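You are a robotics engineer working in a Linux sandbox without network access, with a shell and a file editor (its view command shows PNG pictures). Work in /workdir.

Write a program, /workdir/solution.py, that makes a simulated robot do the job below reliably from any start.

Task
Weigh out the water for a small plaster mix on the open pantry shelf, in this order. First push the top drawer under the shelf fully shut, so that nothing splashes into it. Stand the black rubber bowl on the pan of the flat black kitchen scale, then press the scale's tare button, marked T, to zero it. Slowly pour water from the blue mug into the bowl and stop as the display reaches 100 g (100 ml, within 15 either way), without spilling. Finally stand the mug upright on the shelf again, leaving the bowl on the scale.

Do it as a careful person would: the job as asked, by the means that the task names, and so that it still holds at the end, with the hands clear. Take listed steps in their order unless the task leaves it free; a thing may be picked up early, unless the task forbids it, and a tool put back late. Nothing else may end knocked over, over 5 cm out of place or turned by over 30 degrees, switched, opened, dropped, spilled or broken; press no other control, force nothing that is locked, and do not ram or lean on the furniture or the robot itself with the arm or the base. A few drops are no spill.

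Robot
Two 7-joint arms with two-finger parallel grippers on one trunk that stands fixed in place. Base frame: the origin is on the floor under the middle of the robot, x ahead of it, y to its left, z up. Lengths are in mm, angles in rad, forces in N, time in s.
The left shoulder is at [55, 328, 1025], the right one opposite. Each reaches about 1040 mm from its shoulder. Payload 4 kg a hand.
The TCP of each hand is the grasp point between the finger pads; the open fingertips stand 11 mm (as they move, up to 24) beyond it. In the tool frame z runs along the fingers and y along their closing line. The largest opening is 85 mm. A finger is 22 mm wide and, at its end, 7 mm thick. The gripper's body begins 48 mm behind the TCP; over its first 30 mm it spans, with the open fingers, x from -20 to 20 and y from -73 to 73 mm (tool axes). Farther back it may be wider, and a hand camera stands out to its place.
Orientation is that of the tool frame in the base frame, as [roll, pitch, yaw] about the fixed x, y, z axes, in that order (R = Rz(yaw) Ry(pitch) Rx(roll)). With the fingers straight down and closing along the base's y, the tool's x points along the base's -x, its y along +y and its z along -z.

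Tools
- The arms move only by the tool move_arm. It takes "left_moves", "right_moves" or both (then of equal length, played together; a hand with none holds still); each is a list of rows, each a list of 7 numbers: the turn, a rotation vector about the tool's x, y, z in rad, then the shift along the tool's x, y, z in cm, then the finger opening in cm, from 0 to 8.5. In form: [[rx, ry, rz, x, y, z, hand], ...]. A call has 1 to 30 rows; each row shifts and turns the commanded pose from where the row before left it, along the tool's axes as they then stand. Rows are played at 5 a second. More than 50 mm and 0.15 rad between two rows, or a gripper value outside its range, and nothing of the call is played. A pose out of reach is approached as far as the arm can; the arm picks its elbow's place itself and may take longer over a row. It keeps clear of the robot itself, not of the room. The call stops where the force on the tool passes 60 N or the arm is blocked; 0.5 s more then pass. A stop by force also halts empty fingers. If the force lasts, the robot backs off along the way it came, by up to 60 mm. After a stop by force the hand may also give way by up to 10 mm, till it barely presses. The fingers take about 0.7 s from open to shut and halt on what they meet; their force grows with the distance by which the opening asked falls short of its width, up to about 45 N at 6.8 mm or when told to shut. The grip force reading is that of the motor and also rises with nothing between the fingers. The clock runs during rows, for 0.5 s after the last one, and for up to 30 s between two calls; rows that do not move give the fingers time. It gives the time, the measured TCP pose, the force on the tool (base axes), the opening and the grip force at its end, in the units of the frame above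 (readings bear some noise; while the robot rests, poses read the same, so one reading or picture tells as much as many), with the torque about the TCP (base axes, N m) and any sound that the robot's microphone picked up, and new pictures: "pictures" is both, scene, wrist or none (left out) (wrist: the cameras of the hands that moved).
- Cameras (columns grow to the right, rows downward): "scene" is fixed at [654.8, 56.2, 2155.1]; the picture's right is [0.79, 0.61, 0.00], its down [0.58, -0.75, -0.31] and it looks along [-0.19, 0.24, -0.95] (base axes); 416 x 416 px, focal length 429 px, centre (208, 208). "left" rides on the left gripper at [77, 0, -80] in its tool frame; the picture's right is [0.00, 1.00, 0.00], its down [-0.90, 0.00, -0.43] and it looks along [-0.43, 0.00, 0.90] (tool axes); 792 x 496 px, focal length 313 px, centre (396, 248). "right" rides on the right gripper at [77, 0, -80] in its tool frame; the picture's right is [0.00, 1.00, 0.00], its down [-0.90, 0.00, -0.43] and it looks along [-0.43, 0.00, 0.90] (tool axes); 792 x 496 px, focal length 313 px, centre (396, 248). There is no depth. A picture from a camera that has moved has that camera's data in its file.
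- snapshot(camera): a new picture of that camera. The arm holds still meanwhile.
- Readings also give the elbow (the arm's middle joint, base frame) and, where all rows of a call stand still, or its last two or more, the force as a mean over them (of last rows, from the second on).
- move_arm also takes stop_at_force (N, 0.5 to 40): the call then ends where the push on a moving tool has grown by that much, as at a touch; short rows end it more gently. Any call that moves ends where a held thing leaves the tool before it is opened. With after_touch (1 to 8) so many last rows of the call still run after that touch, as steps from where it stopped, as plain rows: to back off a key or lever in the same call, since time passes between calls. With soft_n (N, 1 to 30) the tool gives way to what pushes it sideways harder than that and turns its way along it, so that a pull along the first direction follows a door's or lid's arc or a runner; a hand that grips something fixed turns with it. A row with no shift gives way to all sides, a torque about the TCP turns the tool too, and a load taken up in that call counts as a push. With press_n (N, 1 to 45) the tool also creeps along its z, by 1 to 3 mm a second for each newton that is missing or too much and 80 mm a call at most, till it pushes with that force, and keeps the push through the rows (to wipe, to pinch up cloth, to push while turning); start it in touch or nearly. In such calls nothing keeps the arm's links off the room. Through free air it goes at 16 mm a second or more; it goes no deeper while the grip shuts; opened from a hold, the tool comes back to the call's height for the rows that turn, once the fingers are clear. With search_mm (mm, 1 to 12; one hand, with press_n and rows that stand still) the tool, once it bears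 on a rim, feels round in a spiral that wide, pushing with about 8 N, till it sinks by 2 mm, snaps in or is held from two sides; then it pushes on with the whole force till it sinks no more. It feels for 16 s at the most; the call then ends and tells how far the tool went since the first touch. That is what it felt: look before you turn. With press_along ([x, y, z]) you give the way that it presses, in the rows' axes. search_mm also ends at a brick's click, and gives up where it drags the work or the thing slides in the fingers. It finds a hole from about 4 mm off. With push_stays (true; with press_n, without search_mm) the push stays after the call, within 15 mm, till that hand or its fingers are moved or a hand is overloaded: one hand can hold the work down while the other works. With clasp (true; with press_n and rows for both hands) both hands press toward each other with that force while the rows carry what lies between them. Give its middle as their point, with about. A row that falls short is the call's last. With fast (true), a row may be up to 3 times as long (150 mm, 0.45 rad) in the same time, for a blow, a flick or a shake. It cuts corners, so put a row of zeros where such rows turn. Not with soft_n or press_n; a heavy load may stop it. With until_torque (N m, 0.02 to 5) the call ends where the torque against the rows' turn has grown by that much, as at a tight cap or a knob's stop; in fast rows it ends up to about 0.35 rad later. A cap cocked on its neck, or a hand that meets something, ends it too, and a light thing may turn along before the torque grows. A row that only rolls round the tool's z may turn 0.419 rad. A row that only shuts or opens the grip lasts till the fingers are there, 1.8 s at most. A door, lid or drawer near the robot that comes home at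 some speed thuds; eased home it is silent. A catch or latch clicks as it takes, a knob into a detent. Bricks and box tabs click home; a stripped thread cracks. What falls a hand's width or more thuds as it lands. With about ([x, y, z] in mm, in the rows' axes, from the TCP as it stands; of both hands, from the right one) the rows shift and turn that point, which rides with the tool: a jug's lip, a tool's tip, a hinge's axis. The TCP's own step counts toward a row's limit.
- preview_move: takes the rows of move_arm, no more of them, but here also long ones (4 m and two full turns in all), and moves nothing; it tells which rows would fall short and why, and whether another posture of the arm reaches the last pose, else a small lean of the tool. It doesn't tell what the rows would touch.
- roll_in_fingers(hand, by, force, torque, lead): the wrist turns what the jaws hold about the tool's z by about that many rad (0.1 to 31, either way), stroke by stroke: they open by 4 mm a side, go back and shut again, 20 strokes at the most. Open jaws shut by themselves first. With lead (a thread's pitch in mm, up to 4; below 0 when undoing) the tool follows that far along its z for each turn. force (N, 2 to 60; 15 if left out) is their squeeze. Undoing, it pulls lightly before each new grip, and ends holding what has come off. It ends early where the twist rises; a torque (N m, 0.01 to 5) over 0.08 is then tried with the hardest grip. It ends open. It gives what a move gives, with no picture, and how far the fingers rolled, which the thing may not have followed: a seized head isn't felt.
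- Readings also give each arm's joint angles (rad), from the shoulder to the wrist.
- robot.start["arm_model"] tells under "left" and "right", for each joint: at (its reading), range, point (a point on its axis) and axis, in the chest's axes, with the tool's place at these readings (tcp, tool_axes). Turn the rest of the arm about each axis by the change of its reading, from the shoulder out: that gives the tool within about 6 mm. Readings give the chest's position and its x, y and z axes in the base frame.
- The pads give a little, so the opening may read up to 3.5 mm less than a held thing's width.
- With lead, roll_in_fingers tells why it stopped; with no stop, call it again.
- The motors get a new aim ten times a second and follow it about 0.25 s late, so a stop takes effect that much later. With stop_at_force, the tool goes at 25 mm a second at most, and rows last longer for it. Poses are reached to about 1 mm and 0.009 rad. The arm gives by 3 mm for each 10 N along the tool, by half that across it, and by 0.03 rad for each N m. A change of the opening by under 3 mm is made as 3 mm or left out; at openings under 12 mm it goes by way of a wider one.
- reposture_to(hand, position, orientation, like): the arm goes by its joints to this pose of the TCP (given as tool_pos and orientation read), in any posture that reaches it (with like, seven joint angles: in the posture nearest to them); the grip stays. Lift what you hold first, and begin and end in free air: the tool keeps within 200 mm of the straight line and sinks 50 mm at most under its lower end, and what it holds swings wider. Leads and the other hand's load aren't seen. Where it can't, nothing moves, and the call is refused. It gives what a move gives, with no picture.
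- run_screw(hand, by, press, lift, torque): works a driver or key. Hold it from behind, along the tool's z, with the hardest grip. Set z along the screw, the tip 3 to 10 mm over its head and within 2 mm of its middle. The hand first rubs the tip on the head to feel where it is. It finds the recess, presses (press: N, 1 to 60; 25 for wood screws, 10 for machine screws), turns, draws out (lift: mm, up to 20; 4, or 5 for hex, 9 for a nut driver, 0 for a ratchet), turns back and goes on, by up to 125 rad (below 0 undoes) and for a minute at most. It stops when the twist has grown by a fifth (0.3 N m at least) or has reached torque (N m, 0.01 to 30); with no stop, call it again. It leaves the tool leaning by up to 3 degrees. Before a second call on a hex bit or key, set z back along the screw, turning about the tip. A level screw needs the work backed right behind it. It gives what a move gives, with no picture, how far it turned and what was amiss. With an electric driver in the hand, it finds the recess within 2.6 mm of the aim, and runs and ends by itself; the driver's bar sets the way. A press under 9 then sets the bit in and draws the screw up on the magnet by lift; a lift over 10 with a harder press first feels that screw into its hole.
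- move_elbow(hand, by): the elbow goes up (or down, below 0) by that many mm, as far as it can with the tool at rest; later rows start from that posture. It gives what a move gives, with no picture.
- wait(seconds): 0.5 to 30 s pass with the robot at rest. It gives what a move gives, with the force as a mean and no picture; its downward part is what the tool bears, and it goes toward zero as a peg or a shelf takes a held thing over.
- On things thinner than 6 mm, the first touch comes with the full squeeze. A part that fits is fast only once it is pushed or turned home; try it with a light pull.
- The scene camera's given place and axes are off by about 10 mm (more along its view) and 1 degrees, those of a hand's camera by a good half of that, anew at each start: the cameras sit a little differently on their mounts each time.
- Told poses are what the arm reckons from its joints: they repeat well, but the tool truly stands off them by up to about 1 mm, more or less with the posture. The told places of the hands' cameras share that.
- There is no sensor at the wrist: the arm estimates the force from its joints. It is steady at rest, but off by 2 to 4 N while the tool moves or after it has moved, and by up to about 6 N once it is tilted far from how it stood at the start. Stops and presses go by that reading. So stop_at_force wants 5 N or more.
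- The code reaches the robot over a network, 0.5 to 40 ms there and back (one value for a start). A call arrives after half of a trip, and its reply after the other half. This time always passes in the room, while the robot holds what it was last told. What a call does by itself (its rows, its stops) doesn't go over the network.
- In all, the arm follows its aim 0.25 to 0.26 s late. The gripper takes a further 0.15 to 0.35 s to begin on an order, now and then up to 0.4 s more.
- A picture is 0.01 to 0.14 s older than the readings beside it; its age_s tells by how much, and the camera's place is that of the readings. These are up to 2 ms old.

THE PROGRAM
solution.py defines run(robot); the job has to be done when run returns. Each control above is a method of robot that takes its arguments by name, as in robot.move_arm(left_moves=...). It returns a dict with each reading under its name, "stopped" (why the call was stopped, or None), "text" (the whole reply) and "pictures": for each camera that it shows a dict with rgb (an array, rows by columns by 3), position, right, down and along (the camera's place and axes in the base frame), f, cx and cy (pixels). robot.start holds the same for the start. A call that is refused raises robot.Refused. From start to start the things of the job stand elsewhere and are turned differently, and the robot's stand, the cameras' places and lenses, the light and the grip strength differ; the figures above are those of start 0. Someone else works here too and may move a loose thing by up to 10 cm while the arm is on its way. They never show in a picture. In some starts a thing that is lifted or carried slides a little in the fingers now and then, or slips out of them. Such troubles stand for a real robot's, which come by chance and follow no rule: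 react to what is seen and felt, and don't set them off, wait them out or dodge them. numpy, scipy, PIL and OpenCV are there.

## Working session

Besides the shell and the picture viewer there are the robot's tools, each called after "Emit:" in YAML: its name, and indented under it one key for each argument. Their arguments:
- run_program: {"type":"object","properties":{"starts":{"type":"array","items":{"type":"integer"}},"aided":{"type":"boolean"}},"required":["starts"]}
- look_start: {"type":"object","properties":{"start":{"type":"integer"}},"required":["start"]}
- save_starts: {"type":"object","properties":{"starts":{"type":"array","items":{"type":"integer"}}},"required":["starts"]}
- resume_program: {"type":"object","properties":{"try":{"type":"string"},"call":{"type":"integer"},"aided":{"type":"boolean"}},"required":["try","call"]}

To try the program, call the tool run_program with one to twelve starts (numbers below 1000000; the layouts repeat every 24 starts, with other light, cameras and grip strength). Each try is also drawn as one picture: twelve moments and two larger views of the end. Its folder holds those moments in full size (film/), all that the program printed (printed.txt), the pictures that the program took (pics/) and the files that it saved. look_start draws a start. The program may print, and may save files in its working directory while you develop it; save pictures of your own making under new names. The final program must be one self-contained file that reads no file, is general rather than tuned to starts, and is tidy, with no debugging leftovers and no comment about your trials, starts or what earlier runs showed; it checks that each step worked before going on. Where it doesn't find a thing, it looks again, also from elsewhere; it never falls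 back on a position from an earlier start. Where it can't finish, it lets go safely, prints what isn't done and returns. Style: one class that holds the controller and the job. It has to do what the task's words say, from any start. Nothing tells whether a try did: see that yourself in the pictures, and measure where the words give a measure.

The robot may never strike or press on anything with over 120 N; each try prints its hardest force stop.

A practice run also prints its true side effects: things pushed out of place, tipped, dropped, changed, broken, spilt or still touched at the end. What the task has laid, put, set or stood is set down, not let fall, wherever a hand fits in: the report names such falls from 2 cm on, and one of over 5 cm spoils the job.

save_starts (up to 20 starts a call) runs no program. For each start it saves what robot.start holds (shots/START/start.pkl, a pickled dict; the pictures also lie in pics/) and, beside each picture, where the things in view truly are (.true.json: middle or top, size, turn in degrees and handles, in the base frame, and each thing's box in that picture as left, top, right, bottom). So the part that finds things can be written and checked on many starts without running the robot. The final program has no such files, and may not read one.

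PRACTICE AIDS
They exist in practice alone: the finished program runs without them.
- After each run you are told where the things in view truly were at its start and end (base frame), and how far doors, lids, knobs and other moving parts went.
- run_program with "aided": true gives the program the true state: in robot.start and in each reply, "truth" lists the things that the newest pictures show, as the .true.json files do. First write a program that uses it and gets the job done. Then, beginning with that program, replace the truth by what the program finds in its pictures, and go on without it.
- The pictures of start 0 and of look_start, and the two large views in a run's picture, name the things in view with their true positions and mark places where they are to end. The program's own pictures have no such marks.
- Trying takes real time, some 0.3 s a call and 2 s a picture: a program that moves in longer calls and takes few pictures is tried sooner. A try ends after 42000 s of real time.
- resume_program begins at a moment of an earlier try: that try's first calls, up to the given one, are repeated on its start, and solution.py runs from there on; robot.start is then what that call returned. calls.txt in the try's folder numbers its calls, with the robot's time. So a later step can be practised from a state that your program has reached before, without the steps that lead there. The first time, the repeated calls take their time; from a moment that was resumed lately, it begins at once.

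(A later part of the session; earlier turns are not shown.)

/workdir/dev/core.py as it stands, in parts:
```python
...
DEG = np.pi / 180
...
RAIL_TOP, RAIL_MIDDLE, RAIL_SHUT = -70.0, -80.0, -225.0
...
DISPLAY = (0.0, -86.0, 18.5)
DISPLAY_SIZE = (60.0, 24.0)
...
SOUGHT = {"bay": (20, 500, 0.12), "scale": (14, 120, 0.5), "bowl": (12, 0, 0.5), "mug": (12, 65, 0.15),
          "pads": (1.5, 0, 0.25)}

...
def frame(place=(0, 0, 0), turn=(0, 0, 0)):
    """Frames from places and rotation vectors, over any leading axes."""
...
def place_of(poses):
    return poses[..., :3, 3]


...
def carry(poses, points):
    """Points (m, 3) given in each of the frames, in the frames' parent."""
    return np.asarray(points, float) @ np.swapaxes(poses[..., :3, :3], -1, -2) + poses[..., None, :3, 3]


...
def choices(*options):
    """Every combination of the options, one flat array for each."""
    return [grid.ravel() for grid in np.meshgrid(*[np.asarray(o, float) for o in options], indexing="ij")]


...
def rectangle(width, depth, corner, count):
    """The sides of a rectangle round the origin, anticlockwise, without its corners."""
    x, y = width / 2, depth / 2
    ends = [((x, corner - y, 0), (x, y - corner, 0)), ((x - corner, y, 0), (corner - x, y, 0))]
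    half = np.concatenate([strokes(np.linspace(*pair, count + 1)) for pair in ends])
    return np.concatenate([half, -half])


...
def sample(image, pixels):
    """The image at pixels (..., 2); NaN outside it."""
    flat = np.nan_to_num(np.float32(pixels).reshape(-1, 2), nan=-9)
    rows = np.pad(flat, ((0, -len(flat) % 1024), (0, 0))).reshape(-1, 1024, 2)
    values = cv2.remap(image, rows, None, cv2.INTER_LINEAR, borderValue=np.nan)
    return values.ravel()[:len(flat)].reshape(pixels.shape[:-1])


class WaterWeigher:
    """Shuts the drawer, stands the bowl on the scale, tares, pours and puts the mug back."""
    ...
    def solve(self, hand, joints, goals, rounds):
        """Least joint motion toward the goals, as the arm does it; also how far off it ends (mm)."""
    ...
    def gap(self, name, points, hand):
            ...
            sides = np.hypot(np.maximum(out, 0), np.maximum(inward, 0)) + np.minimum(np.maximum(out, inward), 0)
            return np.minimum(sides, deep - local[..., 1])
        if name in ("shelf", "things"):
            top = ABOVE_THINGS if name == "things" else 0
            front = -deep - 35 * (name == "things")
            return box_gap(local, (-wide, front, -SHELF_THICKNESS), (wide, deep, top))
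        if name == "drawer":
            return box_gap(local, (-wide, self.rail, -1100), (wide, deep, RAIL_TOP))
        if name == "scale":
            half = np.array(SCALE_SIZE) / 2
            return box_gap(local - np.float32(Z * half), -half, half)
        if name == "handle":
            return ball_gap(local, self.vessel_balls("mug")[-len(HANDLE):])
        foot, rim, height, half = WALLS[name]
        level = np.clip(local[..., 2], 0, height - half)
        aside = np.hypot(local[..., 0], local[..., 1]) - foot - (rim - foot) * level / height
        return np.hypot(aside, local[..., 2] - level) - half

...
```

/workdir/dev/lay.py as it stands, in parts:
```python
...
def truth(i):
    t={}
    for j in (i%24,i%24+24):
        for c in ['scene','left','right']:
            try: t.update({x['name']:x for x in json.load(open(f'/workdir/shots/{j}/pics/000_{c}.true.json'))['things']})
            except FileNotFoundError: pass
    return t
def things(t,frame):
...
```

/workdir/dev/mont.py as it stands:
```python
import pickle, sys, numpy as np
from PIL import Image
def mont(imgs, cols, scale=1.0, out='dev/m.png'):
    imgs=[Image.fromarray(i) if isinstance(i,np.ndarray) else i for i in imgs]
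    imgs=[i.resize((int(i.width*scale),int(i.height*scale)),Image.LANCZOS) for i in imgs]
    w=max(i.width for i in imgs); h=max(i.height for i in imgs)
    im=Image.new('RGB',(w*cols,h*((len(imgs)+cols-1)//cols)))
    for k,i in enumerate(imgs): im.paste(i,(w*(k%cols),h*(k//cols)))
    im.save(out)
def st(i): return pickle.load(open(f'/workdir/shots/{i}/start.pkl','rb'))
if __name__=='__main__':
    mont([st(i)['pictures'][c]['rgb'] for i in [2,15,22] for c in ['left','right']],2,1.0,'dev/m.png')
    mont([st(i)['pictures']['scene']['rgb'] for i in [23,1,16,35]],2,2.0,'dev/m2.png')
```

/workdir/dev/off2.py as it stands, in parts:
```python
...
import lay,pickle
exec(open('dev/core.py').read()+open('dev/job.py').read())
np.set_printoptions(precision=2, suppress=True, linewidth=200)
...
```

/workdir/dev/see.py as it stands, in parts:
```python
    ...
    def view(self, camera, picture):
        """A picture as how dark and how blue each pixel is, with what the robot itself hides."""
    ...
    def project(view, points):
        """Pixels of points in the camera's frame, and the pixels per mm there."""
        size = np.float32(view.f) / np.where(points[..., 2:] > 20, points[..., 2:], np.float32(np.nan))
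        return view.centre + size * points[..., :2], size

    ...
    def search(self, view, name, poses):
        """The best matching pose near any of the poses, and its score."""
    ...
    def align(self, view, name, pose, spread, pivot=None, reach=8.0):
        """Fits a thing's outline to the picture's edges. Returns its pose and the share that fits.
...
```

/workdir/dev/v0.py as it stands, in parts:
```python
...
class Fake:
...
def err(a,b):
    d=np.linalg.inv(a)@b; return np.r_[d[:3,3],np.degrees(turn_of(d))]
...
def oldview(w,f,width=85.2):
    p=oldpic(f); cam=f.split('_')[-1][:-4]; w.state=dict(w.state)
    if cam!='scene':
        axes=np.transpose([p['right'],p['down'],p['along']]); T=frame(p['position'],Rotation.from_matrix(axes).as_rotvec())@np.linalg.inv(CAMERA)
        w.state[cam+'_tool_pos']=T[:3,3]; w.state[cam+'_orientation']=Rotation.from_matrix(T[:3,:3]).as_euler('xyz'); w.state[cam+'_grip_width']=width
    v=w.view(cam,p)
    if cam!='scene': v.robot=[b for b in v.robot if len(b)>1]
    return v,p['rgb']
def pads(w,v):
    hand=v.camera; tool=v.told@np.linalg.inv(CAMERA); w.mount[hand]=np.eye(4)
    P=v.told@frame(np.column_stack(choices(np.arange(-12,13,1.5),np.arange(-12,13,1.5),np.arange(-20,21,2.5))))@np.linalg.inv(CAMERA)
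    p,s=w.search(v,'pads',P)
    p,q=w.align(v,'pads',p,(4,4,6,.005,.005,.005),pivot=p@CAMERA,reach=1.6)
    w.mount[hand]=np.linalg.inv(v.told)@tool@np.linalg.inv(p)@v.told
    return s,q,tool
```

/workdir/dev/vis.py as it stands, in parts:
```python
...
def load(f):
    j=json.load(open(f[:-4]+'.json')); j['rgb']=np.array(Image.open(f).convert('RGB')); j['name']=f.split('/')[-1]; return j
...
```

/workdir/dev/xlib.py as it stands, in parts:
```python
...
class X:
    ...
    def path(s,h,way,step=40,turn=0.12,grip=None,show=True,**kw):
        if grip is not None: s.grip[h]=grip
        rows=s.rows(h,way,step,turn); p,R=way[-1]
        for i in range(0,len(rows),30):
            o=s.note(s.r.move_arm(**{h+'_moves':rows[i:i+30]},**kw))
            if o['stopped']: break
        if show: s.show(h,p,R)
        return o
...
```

View /workdir/dev/m.png

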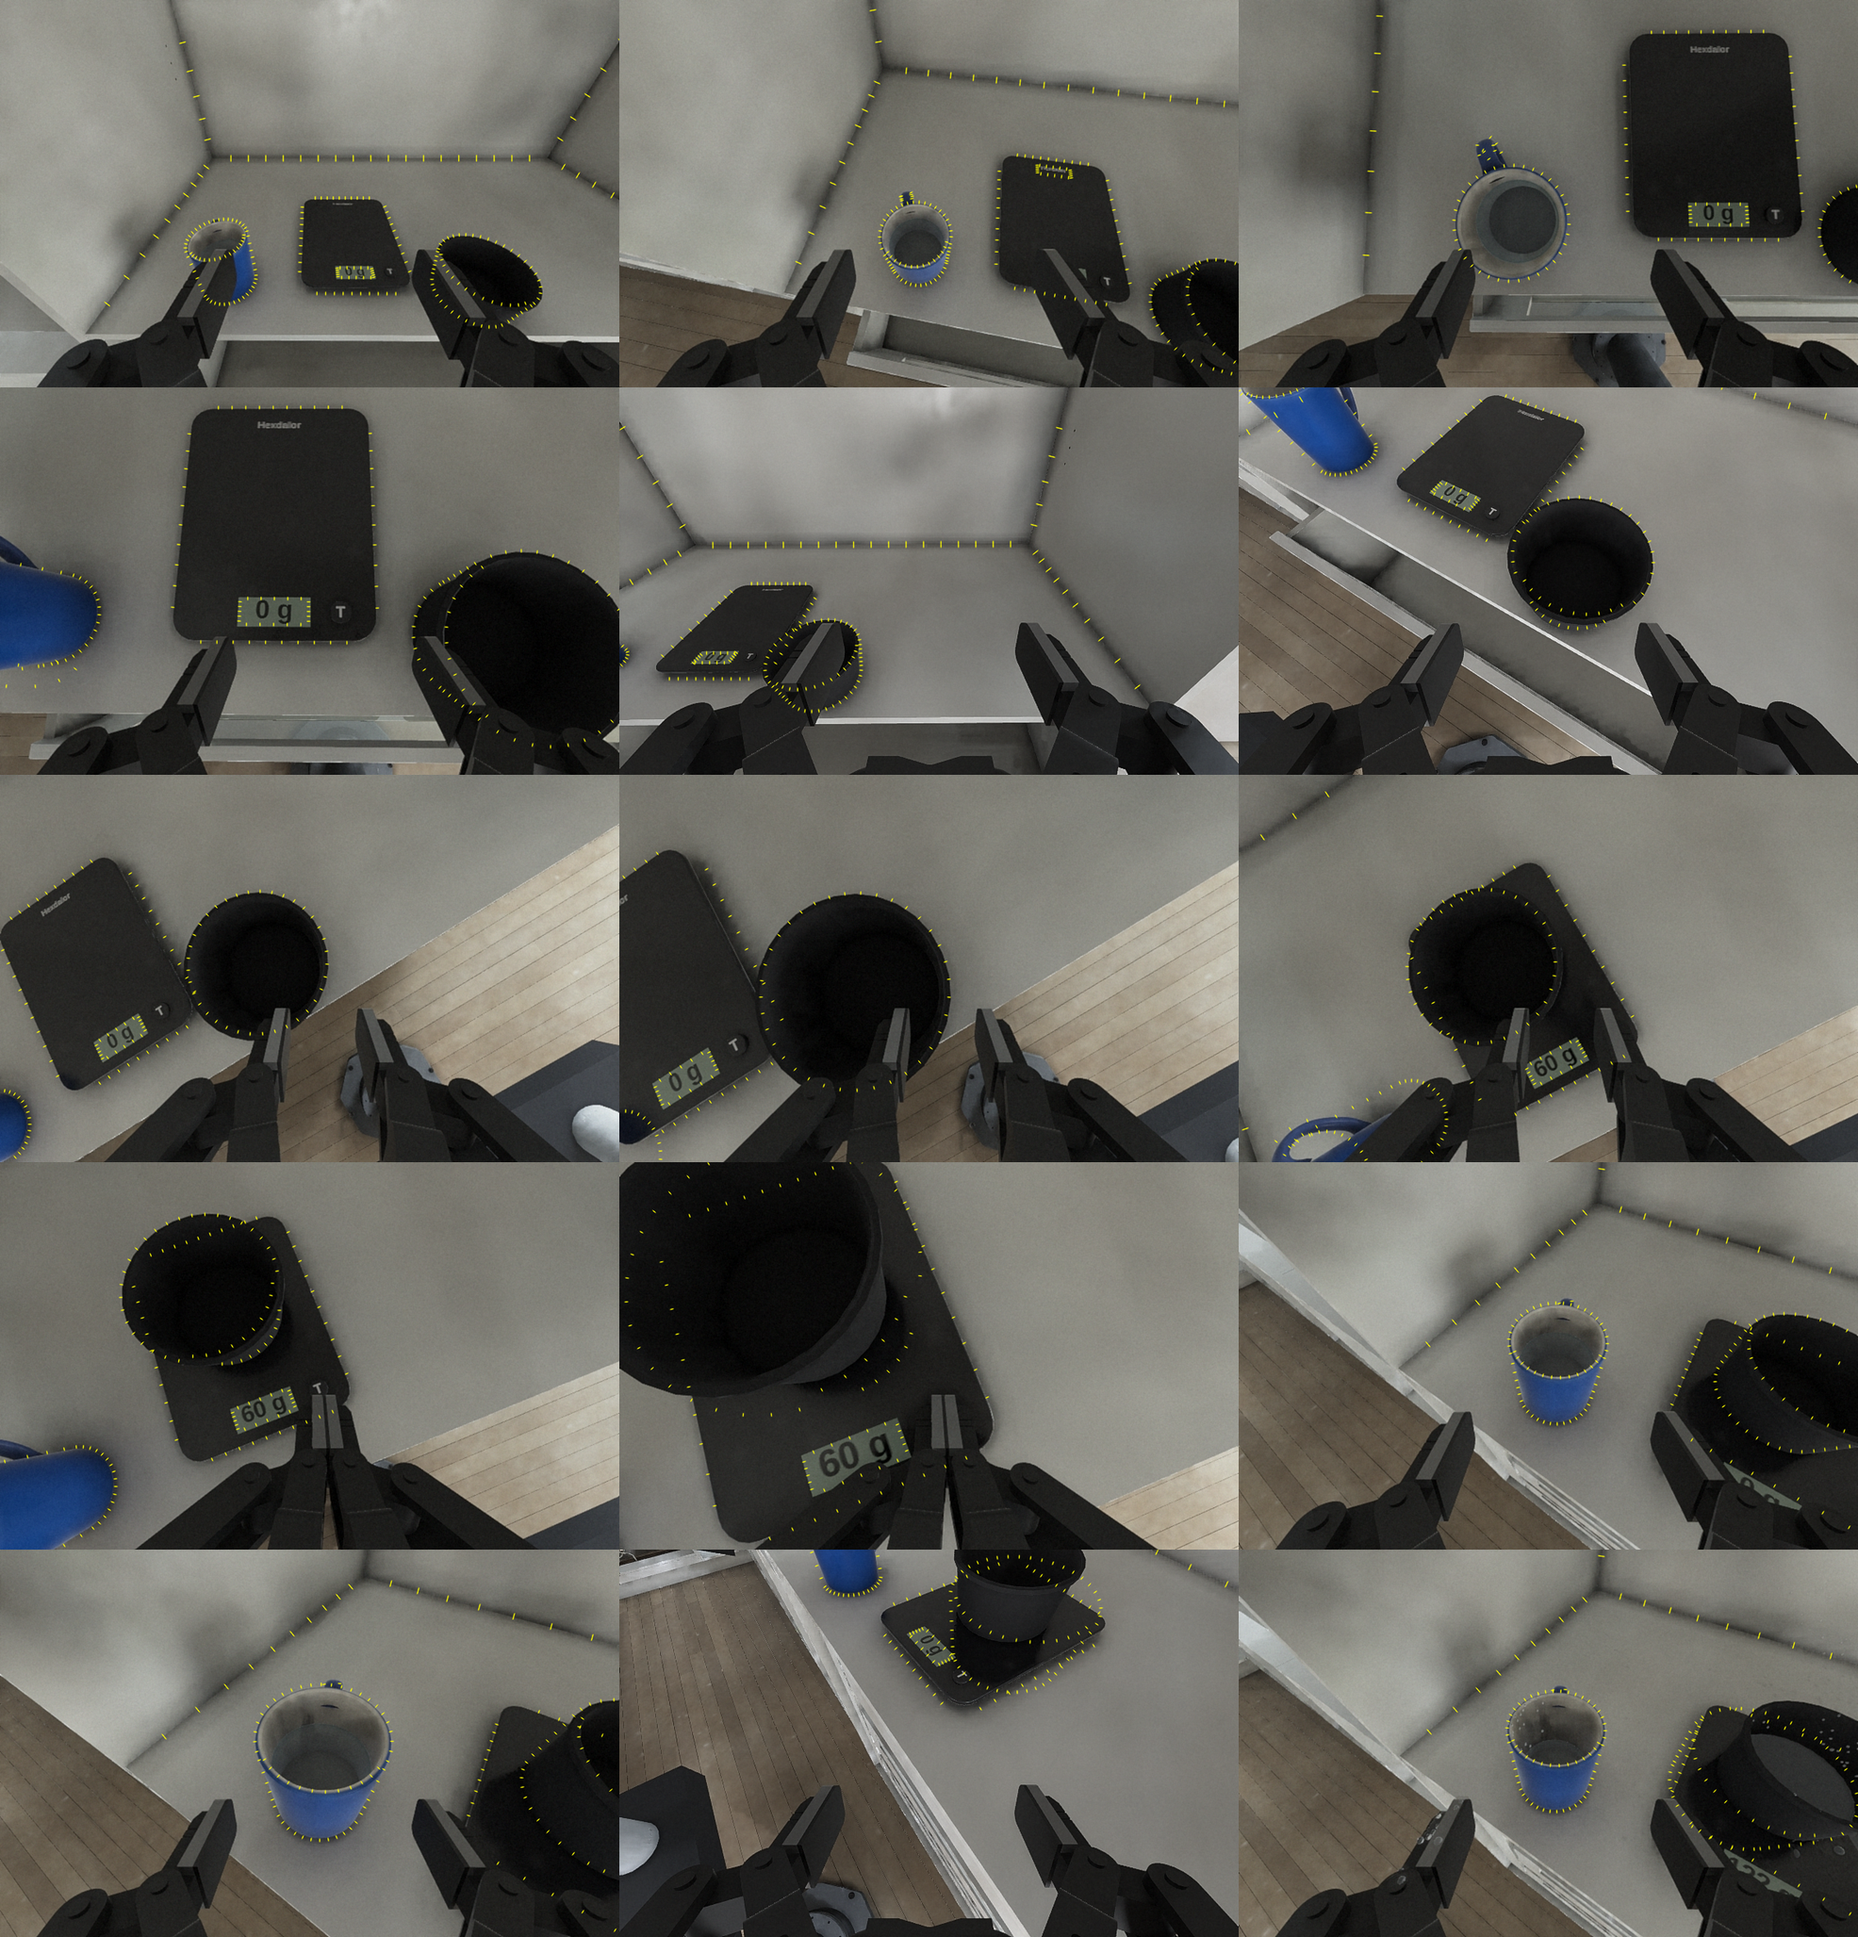

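View /workdir/dev/m.png

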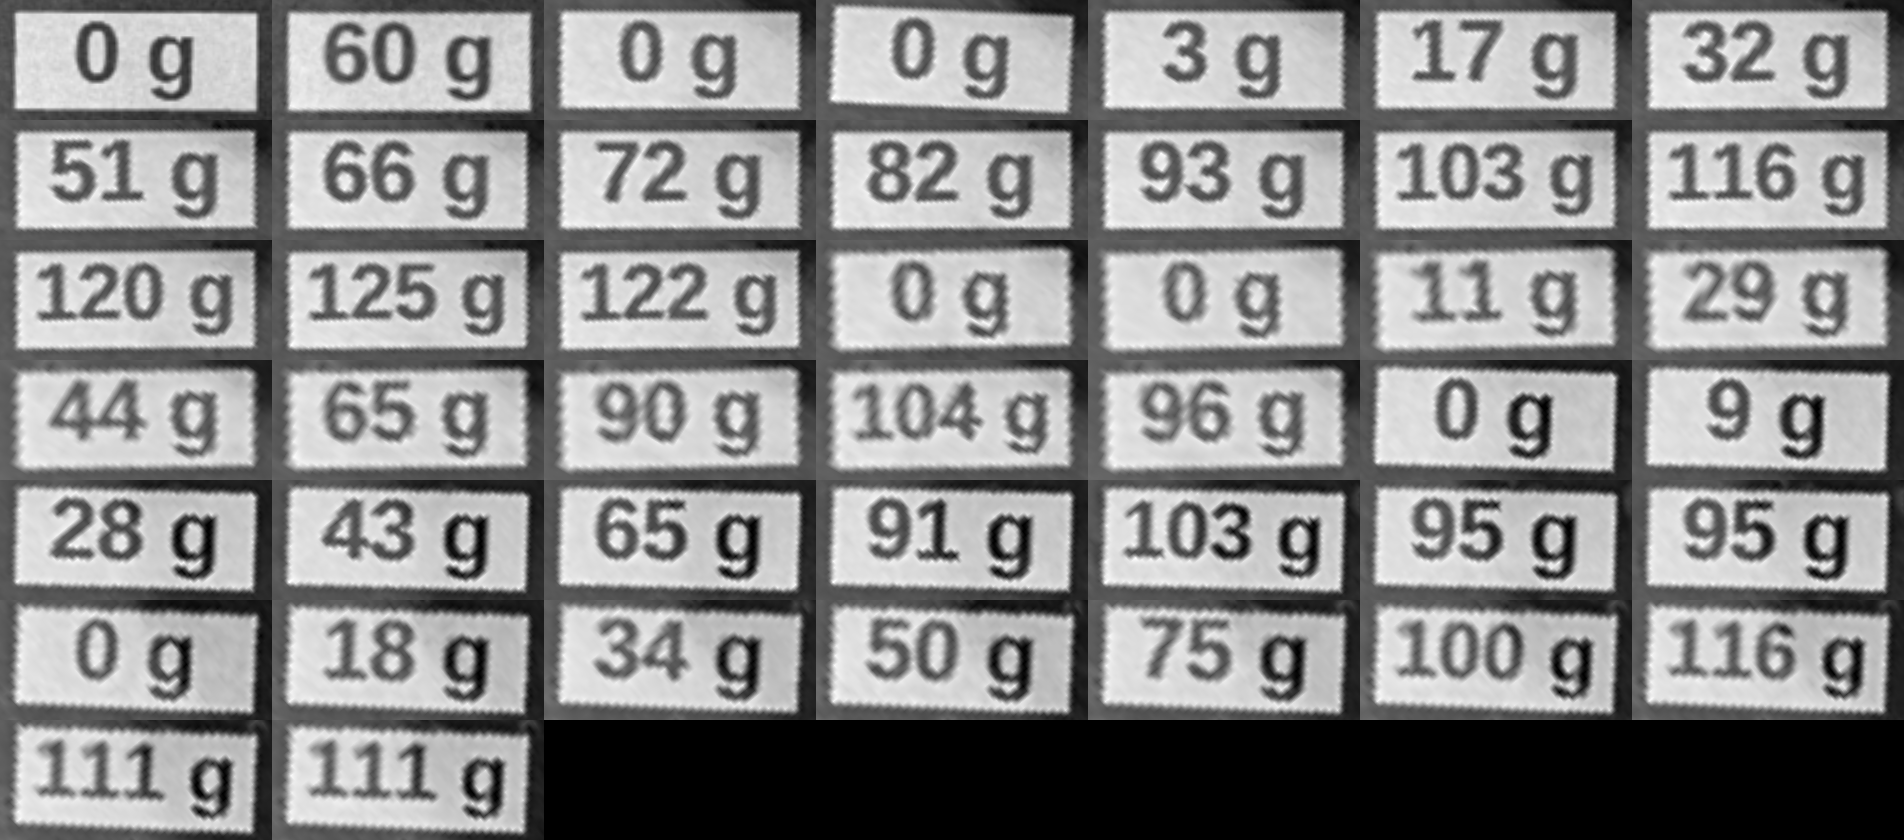

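```bash
cd /workdir && python3 - <<'E'
s=open('dev/see.py').read()
s=s.replace('''        if name == "scale":
            width, depth''','''        if name == "display":
            return rectangle(*DISPLAY_SIZE, 2, 8)[None, :, ::-1]
        if name == "scale":
            width, depth''')
open('dev/see.py','w').write(s)
s=open('dev/core.py').read()
s=s.replace('''          "pads": (1.5, 0, 0.25)}''','''          "display": (4, 30, 0.5), "pads": (1.5, 0, 0.25)}''')
open('dev/core.py','w').write(s)
s=open('dev/v8.py').read()
s=s.replace("p,q=w.align(v,'scale',T['scale'],(10,10,1,.003,.003,.1))","p,sc=w.search(v,'display',T['scale']@frame(DISPLAY)@frame(np.column_stack(choices(np.arange(-12,13,4),np.arange(-12,13,4),(0,))))); p,q=w.align(v,'display',p,(5,5,3,.02,.02,.05),reach=3); print(round(sc,2),round(q,2),err(T['scale']@frame(DISPLAY),p))").replace("@p@frame(DISPLAY),np","@p,np")
open('dev/v8.py','w').write(s)
E
python3 dev/v8.py | awk 'NR%4==1'
cat > dev/v9.py <<'E'
import numpy as np,pickle,cv2,sys
sys.path.insert(0,'dev'); from mont import mont
from scipy.optimize import least_squares
S=pickle.load(open('dev/disp.pkl','rb'))
L=[0,60,0,0,3,17,32,51,66,72,82,93,103,116,120,125,122,0,0,11,29,44,65,90,104,96,0,9,28,43,65,91,103,95,95,0,18,34,50,75,100,116,111,111]
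G={'0':'28,64 16,58 11,44 11,25 16,11 28,5 40,11 45,25 45,44 40,58 28,64','1':'11,52 31,64 31,5 11,5 48,5',
'2':'11,52 16,61 28,64 39,61 43,50 38,39 18,21 10,5 46,5','3':'11,53 17,62 28,64 39,61 42,50 36,38 25,35 38,31 45,20 40,9 28,5 16,8 10,17',
'4':'39,5 39,64 34,63 7,19 50,19','5':'44,64 14,64 12,35 28,41 41,36 46,23 41,10 28,5 16,8 10,16',
'6':'43,57 31,64 18,59 11,43 11,24 17,9 29,5 41,10 45,22 41,35 30,39 13,32','7':'9,64 45,64 30,38 23,19 22,5',
'8':'28,37 16,42 13,52 18,62 28,65 38,62 43,52 40,42 28,37 14,31 10,20 15,8 28,4 41,8 46,20 42,31 28,37',
'9':'13,12 25,5 38,10 45,26 45,45 39,60 27,64 15,59 11,47 15,34 26,30 43,37','g':'46,38 30,49 16,44 11,27 16,10 28,5 46,16 48,48 48,0 42,-13 30,-16 14,-11'}
G={k:np.array([p.split(',') for p in v.split()],float) for k,v in G.items()}
x,y=np.meshgrid(np.arange(-28,28,.5)+.25,np.arange(11.5,-11.5,-.5)-.25)
I=[cv2.resize(im[14:106,24:248],None,fx=.5,fy=.5,interpolation=cv2.INTER_AREA) for f,im in S]
def dist(P,pts):
    a=pts[:-1]; d=pts[1:]-a; r=P[...,None,:]-a; t=np.clip((r*d).sum(-1)/(d*d).sum(-1),0,1); return np.sqrt(((r-t[...,None]*d)**2).sum(-1).min(-1))
def render(n,G,g,dx=0,dy=0):
    em,fit,base,wid,mid=g; txt=f'{n} g'; adv=np.array([{' ':27.8,'g':61.1}.get(c,55.6) for c in txt]); k=min(em/100,fit/adv.sum())
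    left=np.cumsum(adv)-adv-adv.sum()/2; D=np.full(x.shape,99.)
    for c,l in zip(txt,left):
        if c!=' ':
            cols=np.abs((x[0]-dx)/k-l-29)<42
            D[:,cols]=np.minimum(D[:,cols],dist(np.stack([(x[:,cols]-dx)/k-l,(y[:,cols]-dy-mid)/k+base],-1),G[c]))
    return cv2.GaussianBlur(np.clip((wid-D)*k/.5+.5,0,1),(0,0),1.1)
def resid(im,T):
    A=np.stack([1+0*x,x/30,y/12,(x/30)**2,T,T*x/30,T*y/12],-1).reshape(-1,7); b=im.ravel(); c=np.linalg.solve(A.T@A,A.T@b); return (b-A@c)/abs(c[4])
g=np.array([22.1,52.2,25,6.5,0.]); sh=np.zeros((len(S),2))
for it in range(3):
    g=least_squares(lambda g:np.concatenate([resid(I[i],render(L[i],G,g,*sh[i])) for i in range(len(S))]),g,max_nfev=6).x
    sh=np.array([least_squares(lambda s:resid(I[i],render(L[i],G,g,*s)),sh[i],max_nfev=6).x for i in range(len(S))])
    print(g,sh.mean(0),sh.std(0),flush=True)
    if it==2: break
    for c in G:
        idx=[i for i in range(len(S)) if c in f'{L[i]} g'][:12]; p0=G[c].ravel().copy()
        G[c]=least_squares(lambda p:np.concatenate([resid(I[i],render(L[i],{**G,c:p.reshape(-1,2)},g,*sh[i])) for i in idx]+[(p-p0)*.08]),p0,max_nfev=5).x.reshape(-1,2)
for c in G: print(f'    "{c}": "'+' '.join(f'{a:.0f},{b:.0f}' for a,b in G[c])+'",')
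mont([cv2.resize(np.uint8(np.clip(a,0,255)),None,fx=2,fy=2) for i in range(0,44,2) for a in (I[i]/np.percentile(I[i],85)*220,220-150*render(L[i],G,g,*sh[i]))],8,1,'dev/m.png')
E
time OMP_NUM_THREADS=1 python3 dev/v9.py
```

```text
0.97 1.0 [ 0.3  0.2  2.1  0.1 -0.4 -0. ]
0.98 1.0 [ 4.8 -2.2  0.3  0.3 -0.7  0. ]
0.94 1.0 [ 4.7 -2.1  0.1  0.4 -0.7 -0.2]
0.97 1.0 [ 4.9 -2.3  0.4  0.3 -0.8 -0.2]
0.96 1.0 [ 4.6 -2.1  0.   0.3 -0.7 -0.2]
0.94 1.0 [ 5.3 -2.7  1.   0.6 -0.4 -0.1]
0.92 1.0 [ 5.3 -2.8  1.1  0.4 -0.4  0. ]
1.0 1.0 [ 3.9 -2.4  0.7  0.8 -0.6 -0.3]
0.96 1.0 [ 4.  -2.6  1.   0.6 -0.8 -0.4]
0.96 1.0 [ 4.3 -3.5  0.8  0.7 -0.7 -0.6]
0.95 1.0 [ 3.9 -3.4  0.6  0.5 -0.5 -0.4]
44
[21.45286288 50.76097174 32.47548441  4.435858    1.73057063] [-0.19831041 -0.0015406 ] [0.07606775 0.06987117]
[21.41862299 50.7226648  28.47005313  4.62023017  0.89654491] [-0.19719473 -0.00128347] [0.05302272 0.05652097]
[21.38062737 50.62279316 26.80986448  4.71070493  0.55892023] [-0.20373911 -0.00249966] [0.04683351 0.05190561]
    "0": "24,64 15,59 11,47 11,21 16,8 28,4 41,9 45,22 45,48 42,58 32,64",
    "1": "11,55 31,64 30,5 11,5 48,6",
    "2": "10,54 17,62 29,64 42,60 45,49 39,38 16,19 7,6 48,6",
    "3": "10,55 18,62 28,64 43,60 45,48 31,34 24,35 34,34 47,22 42,8 28,5 16,7 8,15",
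    "4": "39,4 40,63 34,62 5,20 51,19",
    "5": "45,64 13,63 11,35 28,40 42,37 48,22 42,9 31,5 18,7 9,14",
    "6": "45,58 31,65 18,61 9,41 12,15 19,7 31,4 42,9 47,22 42,36 30,39 12,34",
    "7": "8,63 47,63 31,34 23,18 22,4",
    "8": "22,35 12,47 10,54 20,63 28,64 39,62 46,53 42,42 28,35 20,36 8,20 14,7 28,4 41,7 48,21 43,27 34,38",
    "9": "11,12 23,5 39,8 46,24 47,41 41,60 25,65 12,57 11,40 16,31 34,29 41,36",
    "g": "48,42 28,49 16,46 11,33 13,10 25,5 44,9 49,48 49,-0 43,-13 27,-16 12,-10",
real	1m2.816s
user	1m2.276s
sys	0m0.418s
```

View /workdir/dev/m.png

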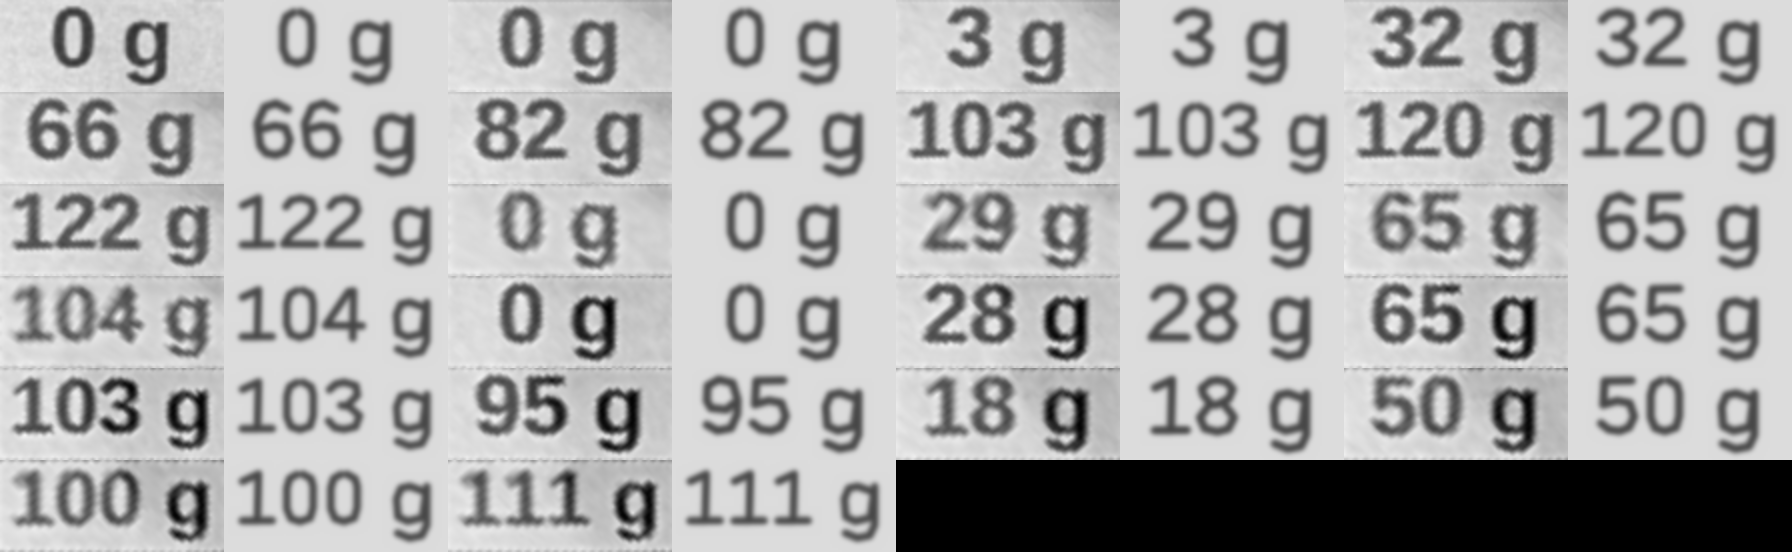

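```bash
cd /workdir && sed -i 's/em,fit,base,wid,mid=g;/em,fit,base,wid,mid=g; wid=6.5; mid=0;/; s/return (b-A@c)\/abs(c\[4\])/return (b-A@c)\/b.std()\/3/' dev/v9.py && OMP_NUM_THREADS=1 python3 dev/v9.py
cat > dev/v10.py <<'E'
exec(open('/workdir/dev/v0.py').read())
np.set_printoptions(precision=2)
w=WaterWeigher(Fake(2)); T=lay.things(lay.truth(2),frame); M=pickle.load(open('dev/m5.pkl','rb'))
for hand,fs in (('right',['005_start2/pics/015','005_start2/pics/019','005_start2/pics/023','005_start2/pics/024','007_start2/pics/111','010_start2/pics/127','011_start2/pics/126']),('left',['005_start2/pics/004','005_start2/pics/007','005_start2/pics/008','007_start2/pics/055','007_start2/pics/085'])):
    vs=[oldview(w,f'runs/{f}_{hand}.png',0 if '085' in f else 34 if '055' in f else 85)[0] for f in fs]; pads(w,vs[2]); mine=w.mount[hand]; obs=[]
    for f,v in zip(fs,vs):
        out=f
        for m in (mine,frame(M[hand][:3],M[hand][3:])):
            w.mount[hand]=m; p,sc=w.search(v,'display',T['scale']@frame(DISPLAY)@frame(np.column_stack(choices(np.arange(-12,13,4),np.arange(-12,13,4),(0,))))); p,q=w.align(v,'display',p,(5,5,.1,.002,.002,.05),reach=3)
            out+=f' {q:.2f} {err(T["scale"]@frame(DISPLAY),p)[[0,1,5]]}'
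        print(out,'eye',place_of(np.linalg.inv(T['scale']@frame(DISPLAY))@v.told).round())
E
python3 dev/v10.py; grep -h -i "scale" runs/007_start2/printed.txt | head -3 | cut -c1-1500; ls runs/007_start2
```

```text
[21.39971672 50.39896581 24.32072076  6.5         0.        ] [-0.19076214  0.01079315] [0.06801603 0.08360055]
[21.329509   50.60071872 24.22181291  6.5         0.        ] [-0.18552338  0.00321675] [0.05114009 0.06146215]
[21.27028319 50.38960659 24.13502589  6.5         0.        ] [-0.19398134 -0.00399503] [0.04649293 0.05227002]
    "0": "21,63 14,57 11,44 11,19 17,8 28,5 41,10 45,26 44,49 41,59 32,64",
    "1": "12,56 31,63 29,6 12,5 47,6",
    "2": "11,55 18,62 30,64 42,60 45,50 40,38 17,20 8,7 47,6",
    "3": "10,56 19,62 29,64 42,59 45,49 34,35 25,35 34,35 47,21 42,8 28,5 18,6 9,14",
    "4": "39,5 40,62 33,61 5,20 50,19",
    "5": "43,64 13,63 11,37 31,40 42,37 47,25 44,12 34,5 21,6 10,12",
    "6": "43,59 31,64 18,61 10,46 11,19 18,8 30,4 42,9 47,22 42,35 33,38 12,36",
    "7": "9,64 46,62 31,35 24,22 21,5",
    "8": "25,35 17,40 10,53 17,61 28,64 40,61 46,53 38,38 28,36 17,35 8,19 14,7 28,4 41,7 47,20 39,33 32,36",
    "9": "11,11 24,5 39,8 46,24 44,51 39,61 27,64 13,59 10,44 14,33 27,30 44,33",
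    "g": "49,43 26,49 15,44 11,28 14,10 25,5 45,9 49,47 48,-5 41,-14 28,-16 14,-11",
005_start2/pics/015 1.00 [ 3.02 -1.03 -0.54] 1.00 [-0.81  0.37 -0.43] eye [ 337. -243.  321.]
005_start2/pics/019 0.66 [ 3.06 -0.19 -0.06] 0.66 [-0.78  0.89 -0.28] eye [240. -10. 200.]
005_start2/pics/023 1.00 [ 3.06 -1.07  0.31] 1.00 [-1.11  0.62  0.47] eye [ 203. -127.  222.]
005_start2/pics/024 1.00 [ 2.76 -1.15  0.02] 1.00 [-0.55  0.    0.11] eye [119. -69. 163.]
007_start2/pics/111 1.00 [ 3.86 -1.99  0.23] 1.00 [-0.12 -0.67  0.33] eye [ 179. -118.  179.]
010_start2/pics/127 1.00 [ 2.75 -1.79  0.11] 1.00 [ 0.   -0.24 -0.12] eye [ 134. -148.  184.]
011_start2/pics/126 1.00 [ 2.67 -2.45 -0.07] 1.00 [-0.53 -0.27 -0.14] eye [ 152. -171.  146.]
005_start2/pics/004 1.00 [ 0.66 -0.5  -0.34] 1.00 [ 0.32 -0.01 -0.32] eye [ -62. -244.  321.]
005_start2/pics/007 1.00 [-0.38 -0.52 -0.16] 1.00 [-0.18 -0.22 -0.09] eye [-164.   -1.  249.]
005_start2/pics/008 0.94 [ 0.35  0.36 -0.02] 0.91 [0.16 0.02 0.3 ] eye [ 37. -11. 202.]
007_start2/pics/055 1.00 [ 0.94  0.25 -0.24] 1.00 [-0.84  0.32 -0.22] eye [228. -83. 238.]
007_start2/pics/085 0.81 [0.15 0.28 0.22] 0.66 [-0.53  0.1   0.42] eye [ 51. -11. 234.]
{'top pantry drawer': {'name': 'top pantry drawer', 'centre': [818.0, 15.0, 805.0], 'handles': [[574.0, 15.0, 954.0]], 'moves': 'slides', 'axis': [-1.0, 0.0, 0.0], 'now': -0.0, 'shut_open': [0.0, 430.0]}, 'rubber bowl': {'name': 'rubber bowl', 'centre': [728.0, 168.0, 1082.0], 'size': [120.0, 117.0, 60.0], 'yaw': -160.0, 'tilt': 0, 'foot_top_z': [1052.0, 1112.0]}, 'kitchen scale pan': {'name': 'kitchen scale pan', 'top': [728.0, 166.0, 1052.0], 'size': [146.0, 140.0], 'yaw': -90.0}, 'kitchen scale tare button': {'name': 'kitchen scale tare button', 'centre': [624.0, 111.0, 1053.0], 'handles': [[624.0,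 111.0, 1055.0]], 'moves': 'slides', 'axis': [0.0, 0.0, -1.0], 'now': -0.0, 'shut_open': [0.0, 2.0]}, 'mug': {'name': 'mug', 'centre': [633.0, 373.0, 1081.0], 'size': [116.0, 78.0, 95.0], 'yaw': 28.0, 'tilt': 0, 'foot_top_z': [1034.0, 1129.0], 'handles': [[680.0, 399.0, 1089.0]]}, 'pantry shelf': {'name': 'pantry shelf', 'top': [796.0, 29.0, 1034.0], 'size': [920.0, 440.0], 'yaw': -90.0}, 'kitchen scale': {'name': 'kitchen scale', 'centre': [710.0, 166.0, 1043.0], 'size': [170.0, 220.0, 18.0], 'yaw': -90.0, 'tilt': 0, 'foot_top_z': [1034.0, 1052.0]}, 'hinge plate': {'name': 'hinge plate', 'centre': [800.0, -111.0, 769.0], 'size': [50.0, 42.0, 9.0], 'yaw': 40.0, 'tilt': 0, 'foot_top_z': [765.0, 774.0]}}
calls.txt
film
film.png
pics
printed.txt
solution.py
```

```bash
cd /workdir && cat > dev/v11.py <<'E'
exec(open('/workdir/dev/v0.py').read())
ims=[]
for i in range(40):
    w=WaterWeigher(Fake(i)); T=lay.things(lay.truth(i),frame); pic=w.state['pictures']['scene']; v=w.view('scene',pic)
    bay,s=w.search(v,'bay',T['bay']@frame(np.column_stack(choices(np.arange(-40,41,20),np.arange(-40,41,20),(0,)))))
    bay,q=w.align(v,'bay',bay,(12,12,15,DEG*.7,DEG*.7,DEG*.7),pivot=w.eye(v),reach=20)
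    x,y=np.meshgrid(np.arange(-450,450,2.),np.arange(-200,-520,-2.))
    uv=w.project(v,carry(np.linalg.inv(w.eye(v))@bay,np.stack([x,y,0*x+RAIL_TOP],-1).reshape(-1,3)))[0].reshape(*x.shape,2)
    im=np.uint8(np.nan_to_num(np.dstack([sample(np.float32(pic['rgb'][...,c]),uv) for c in range(3)]))); im[(325-200)//2,:25]=(255,0,0); im[-2:]=0; ims.append(im)
mont(ims,4,1,'dev/m.png')
E
python3 dev/v11.py
```

```text
(no output)
```

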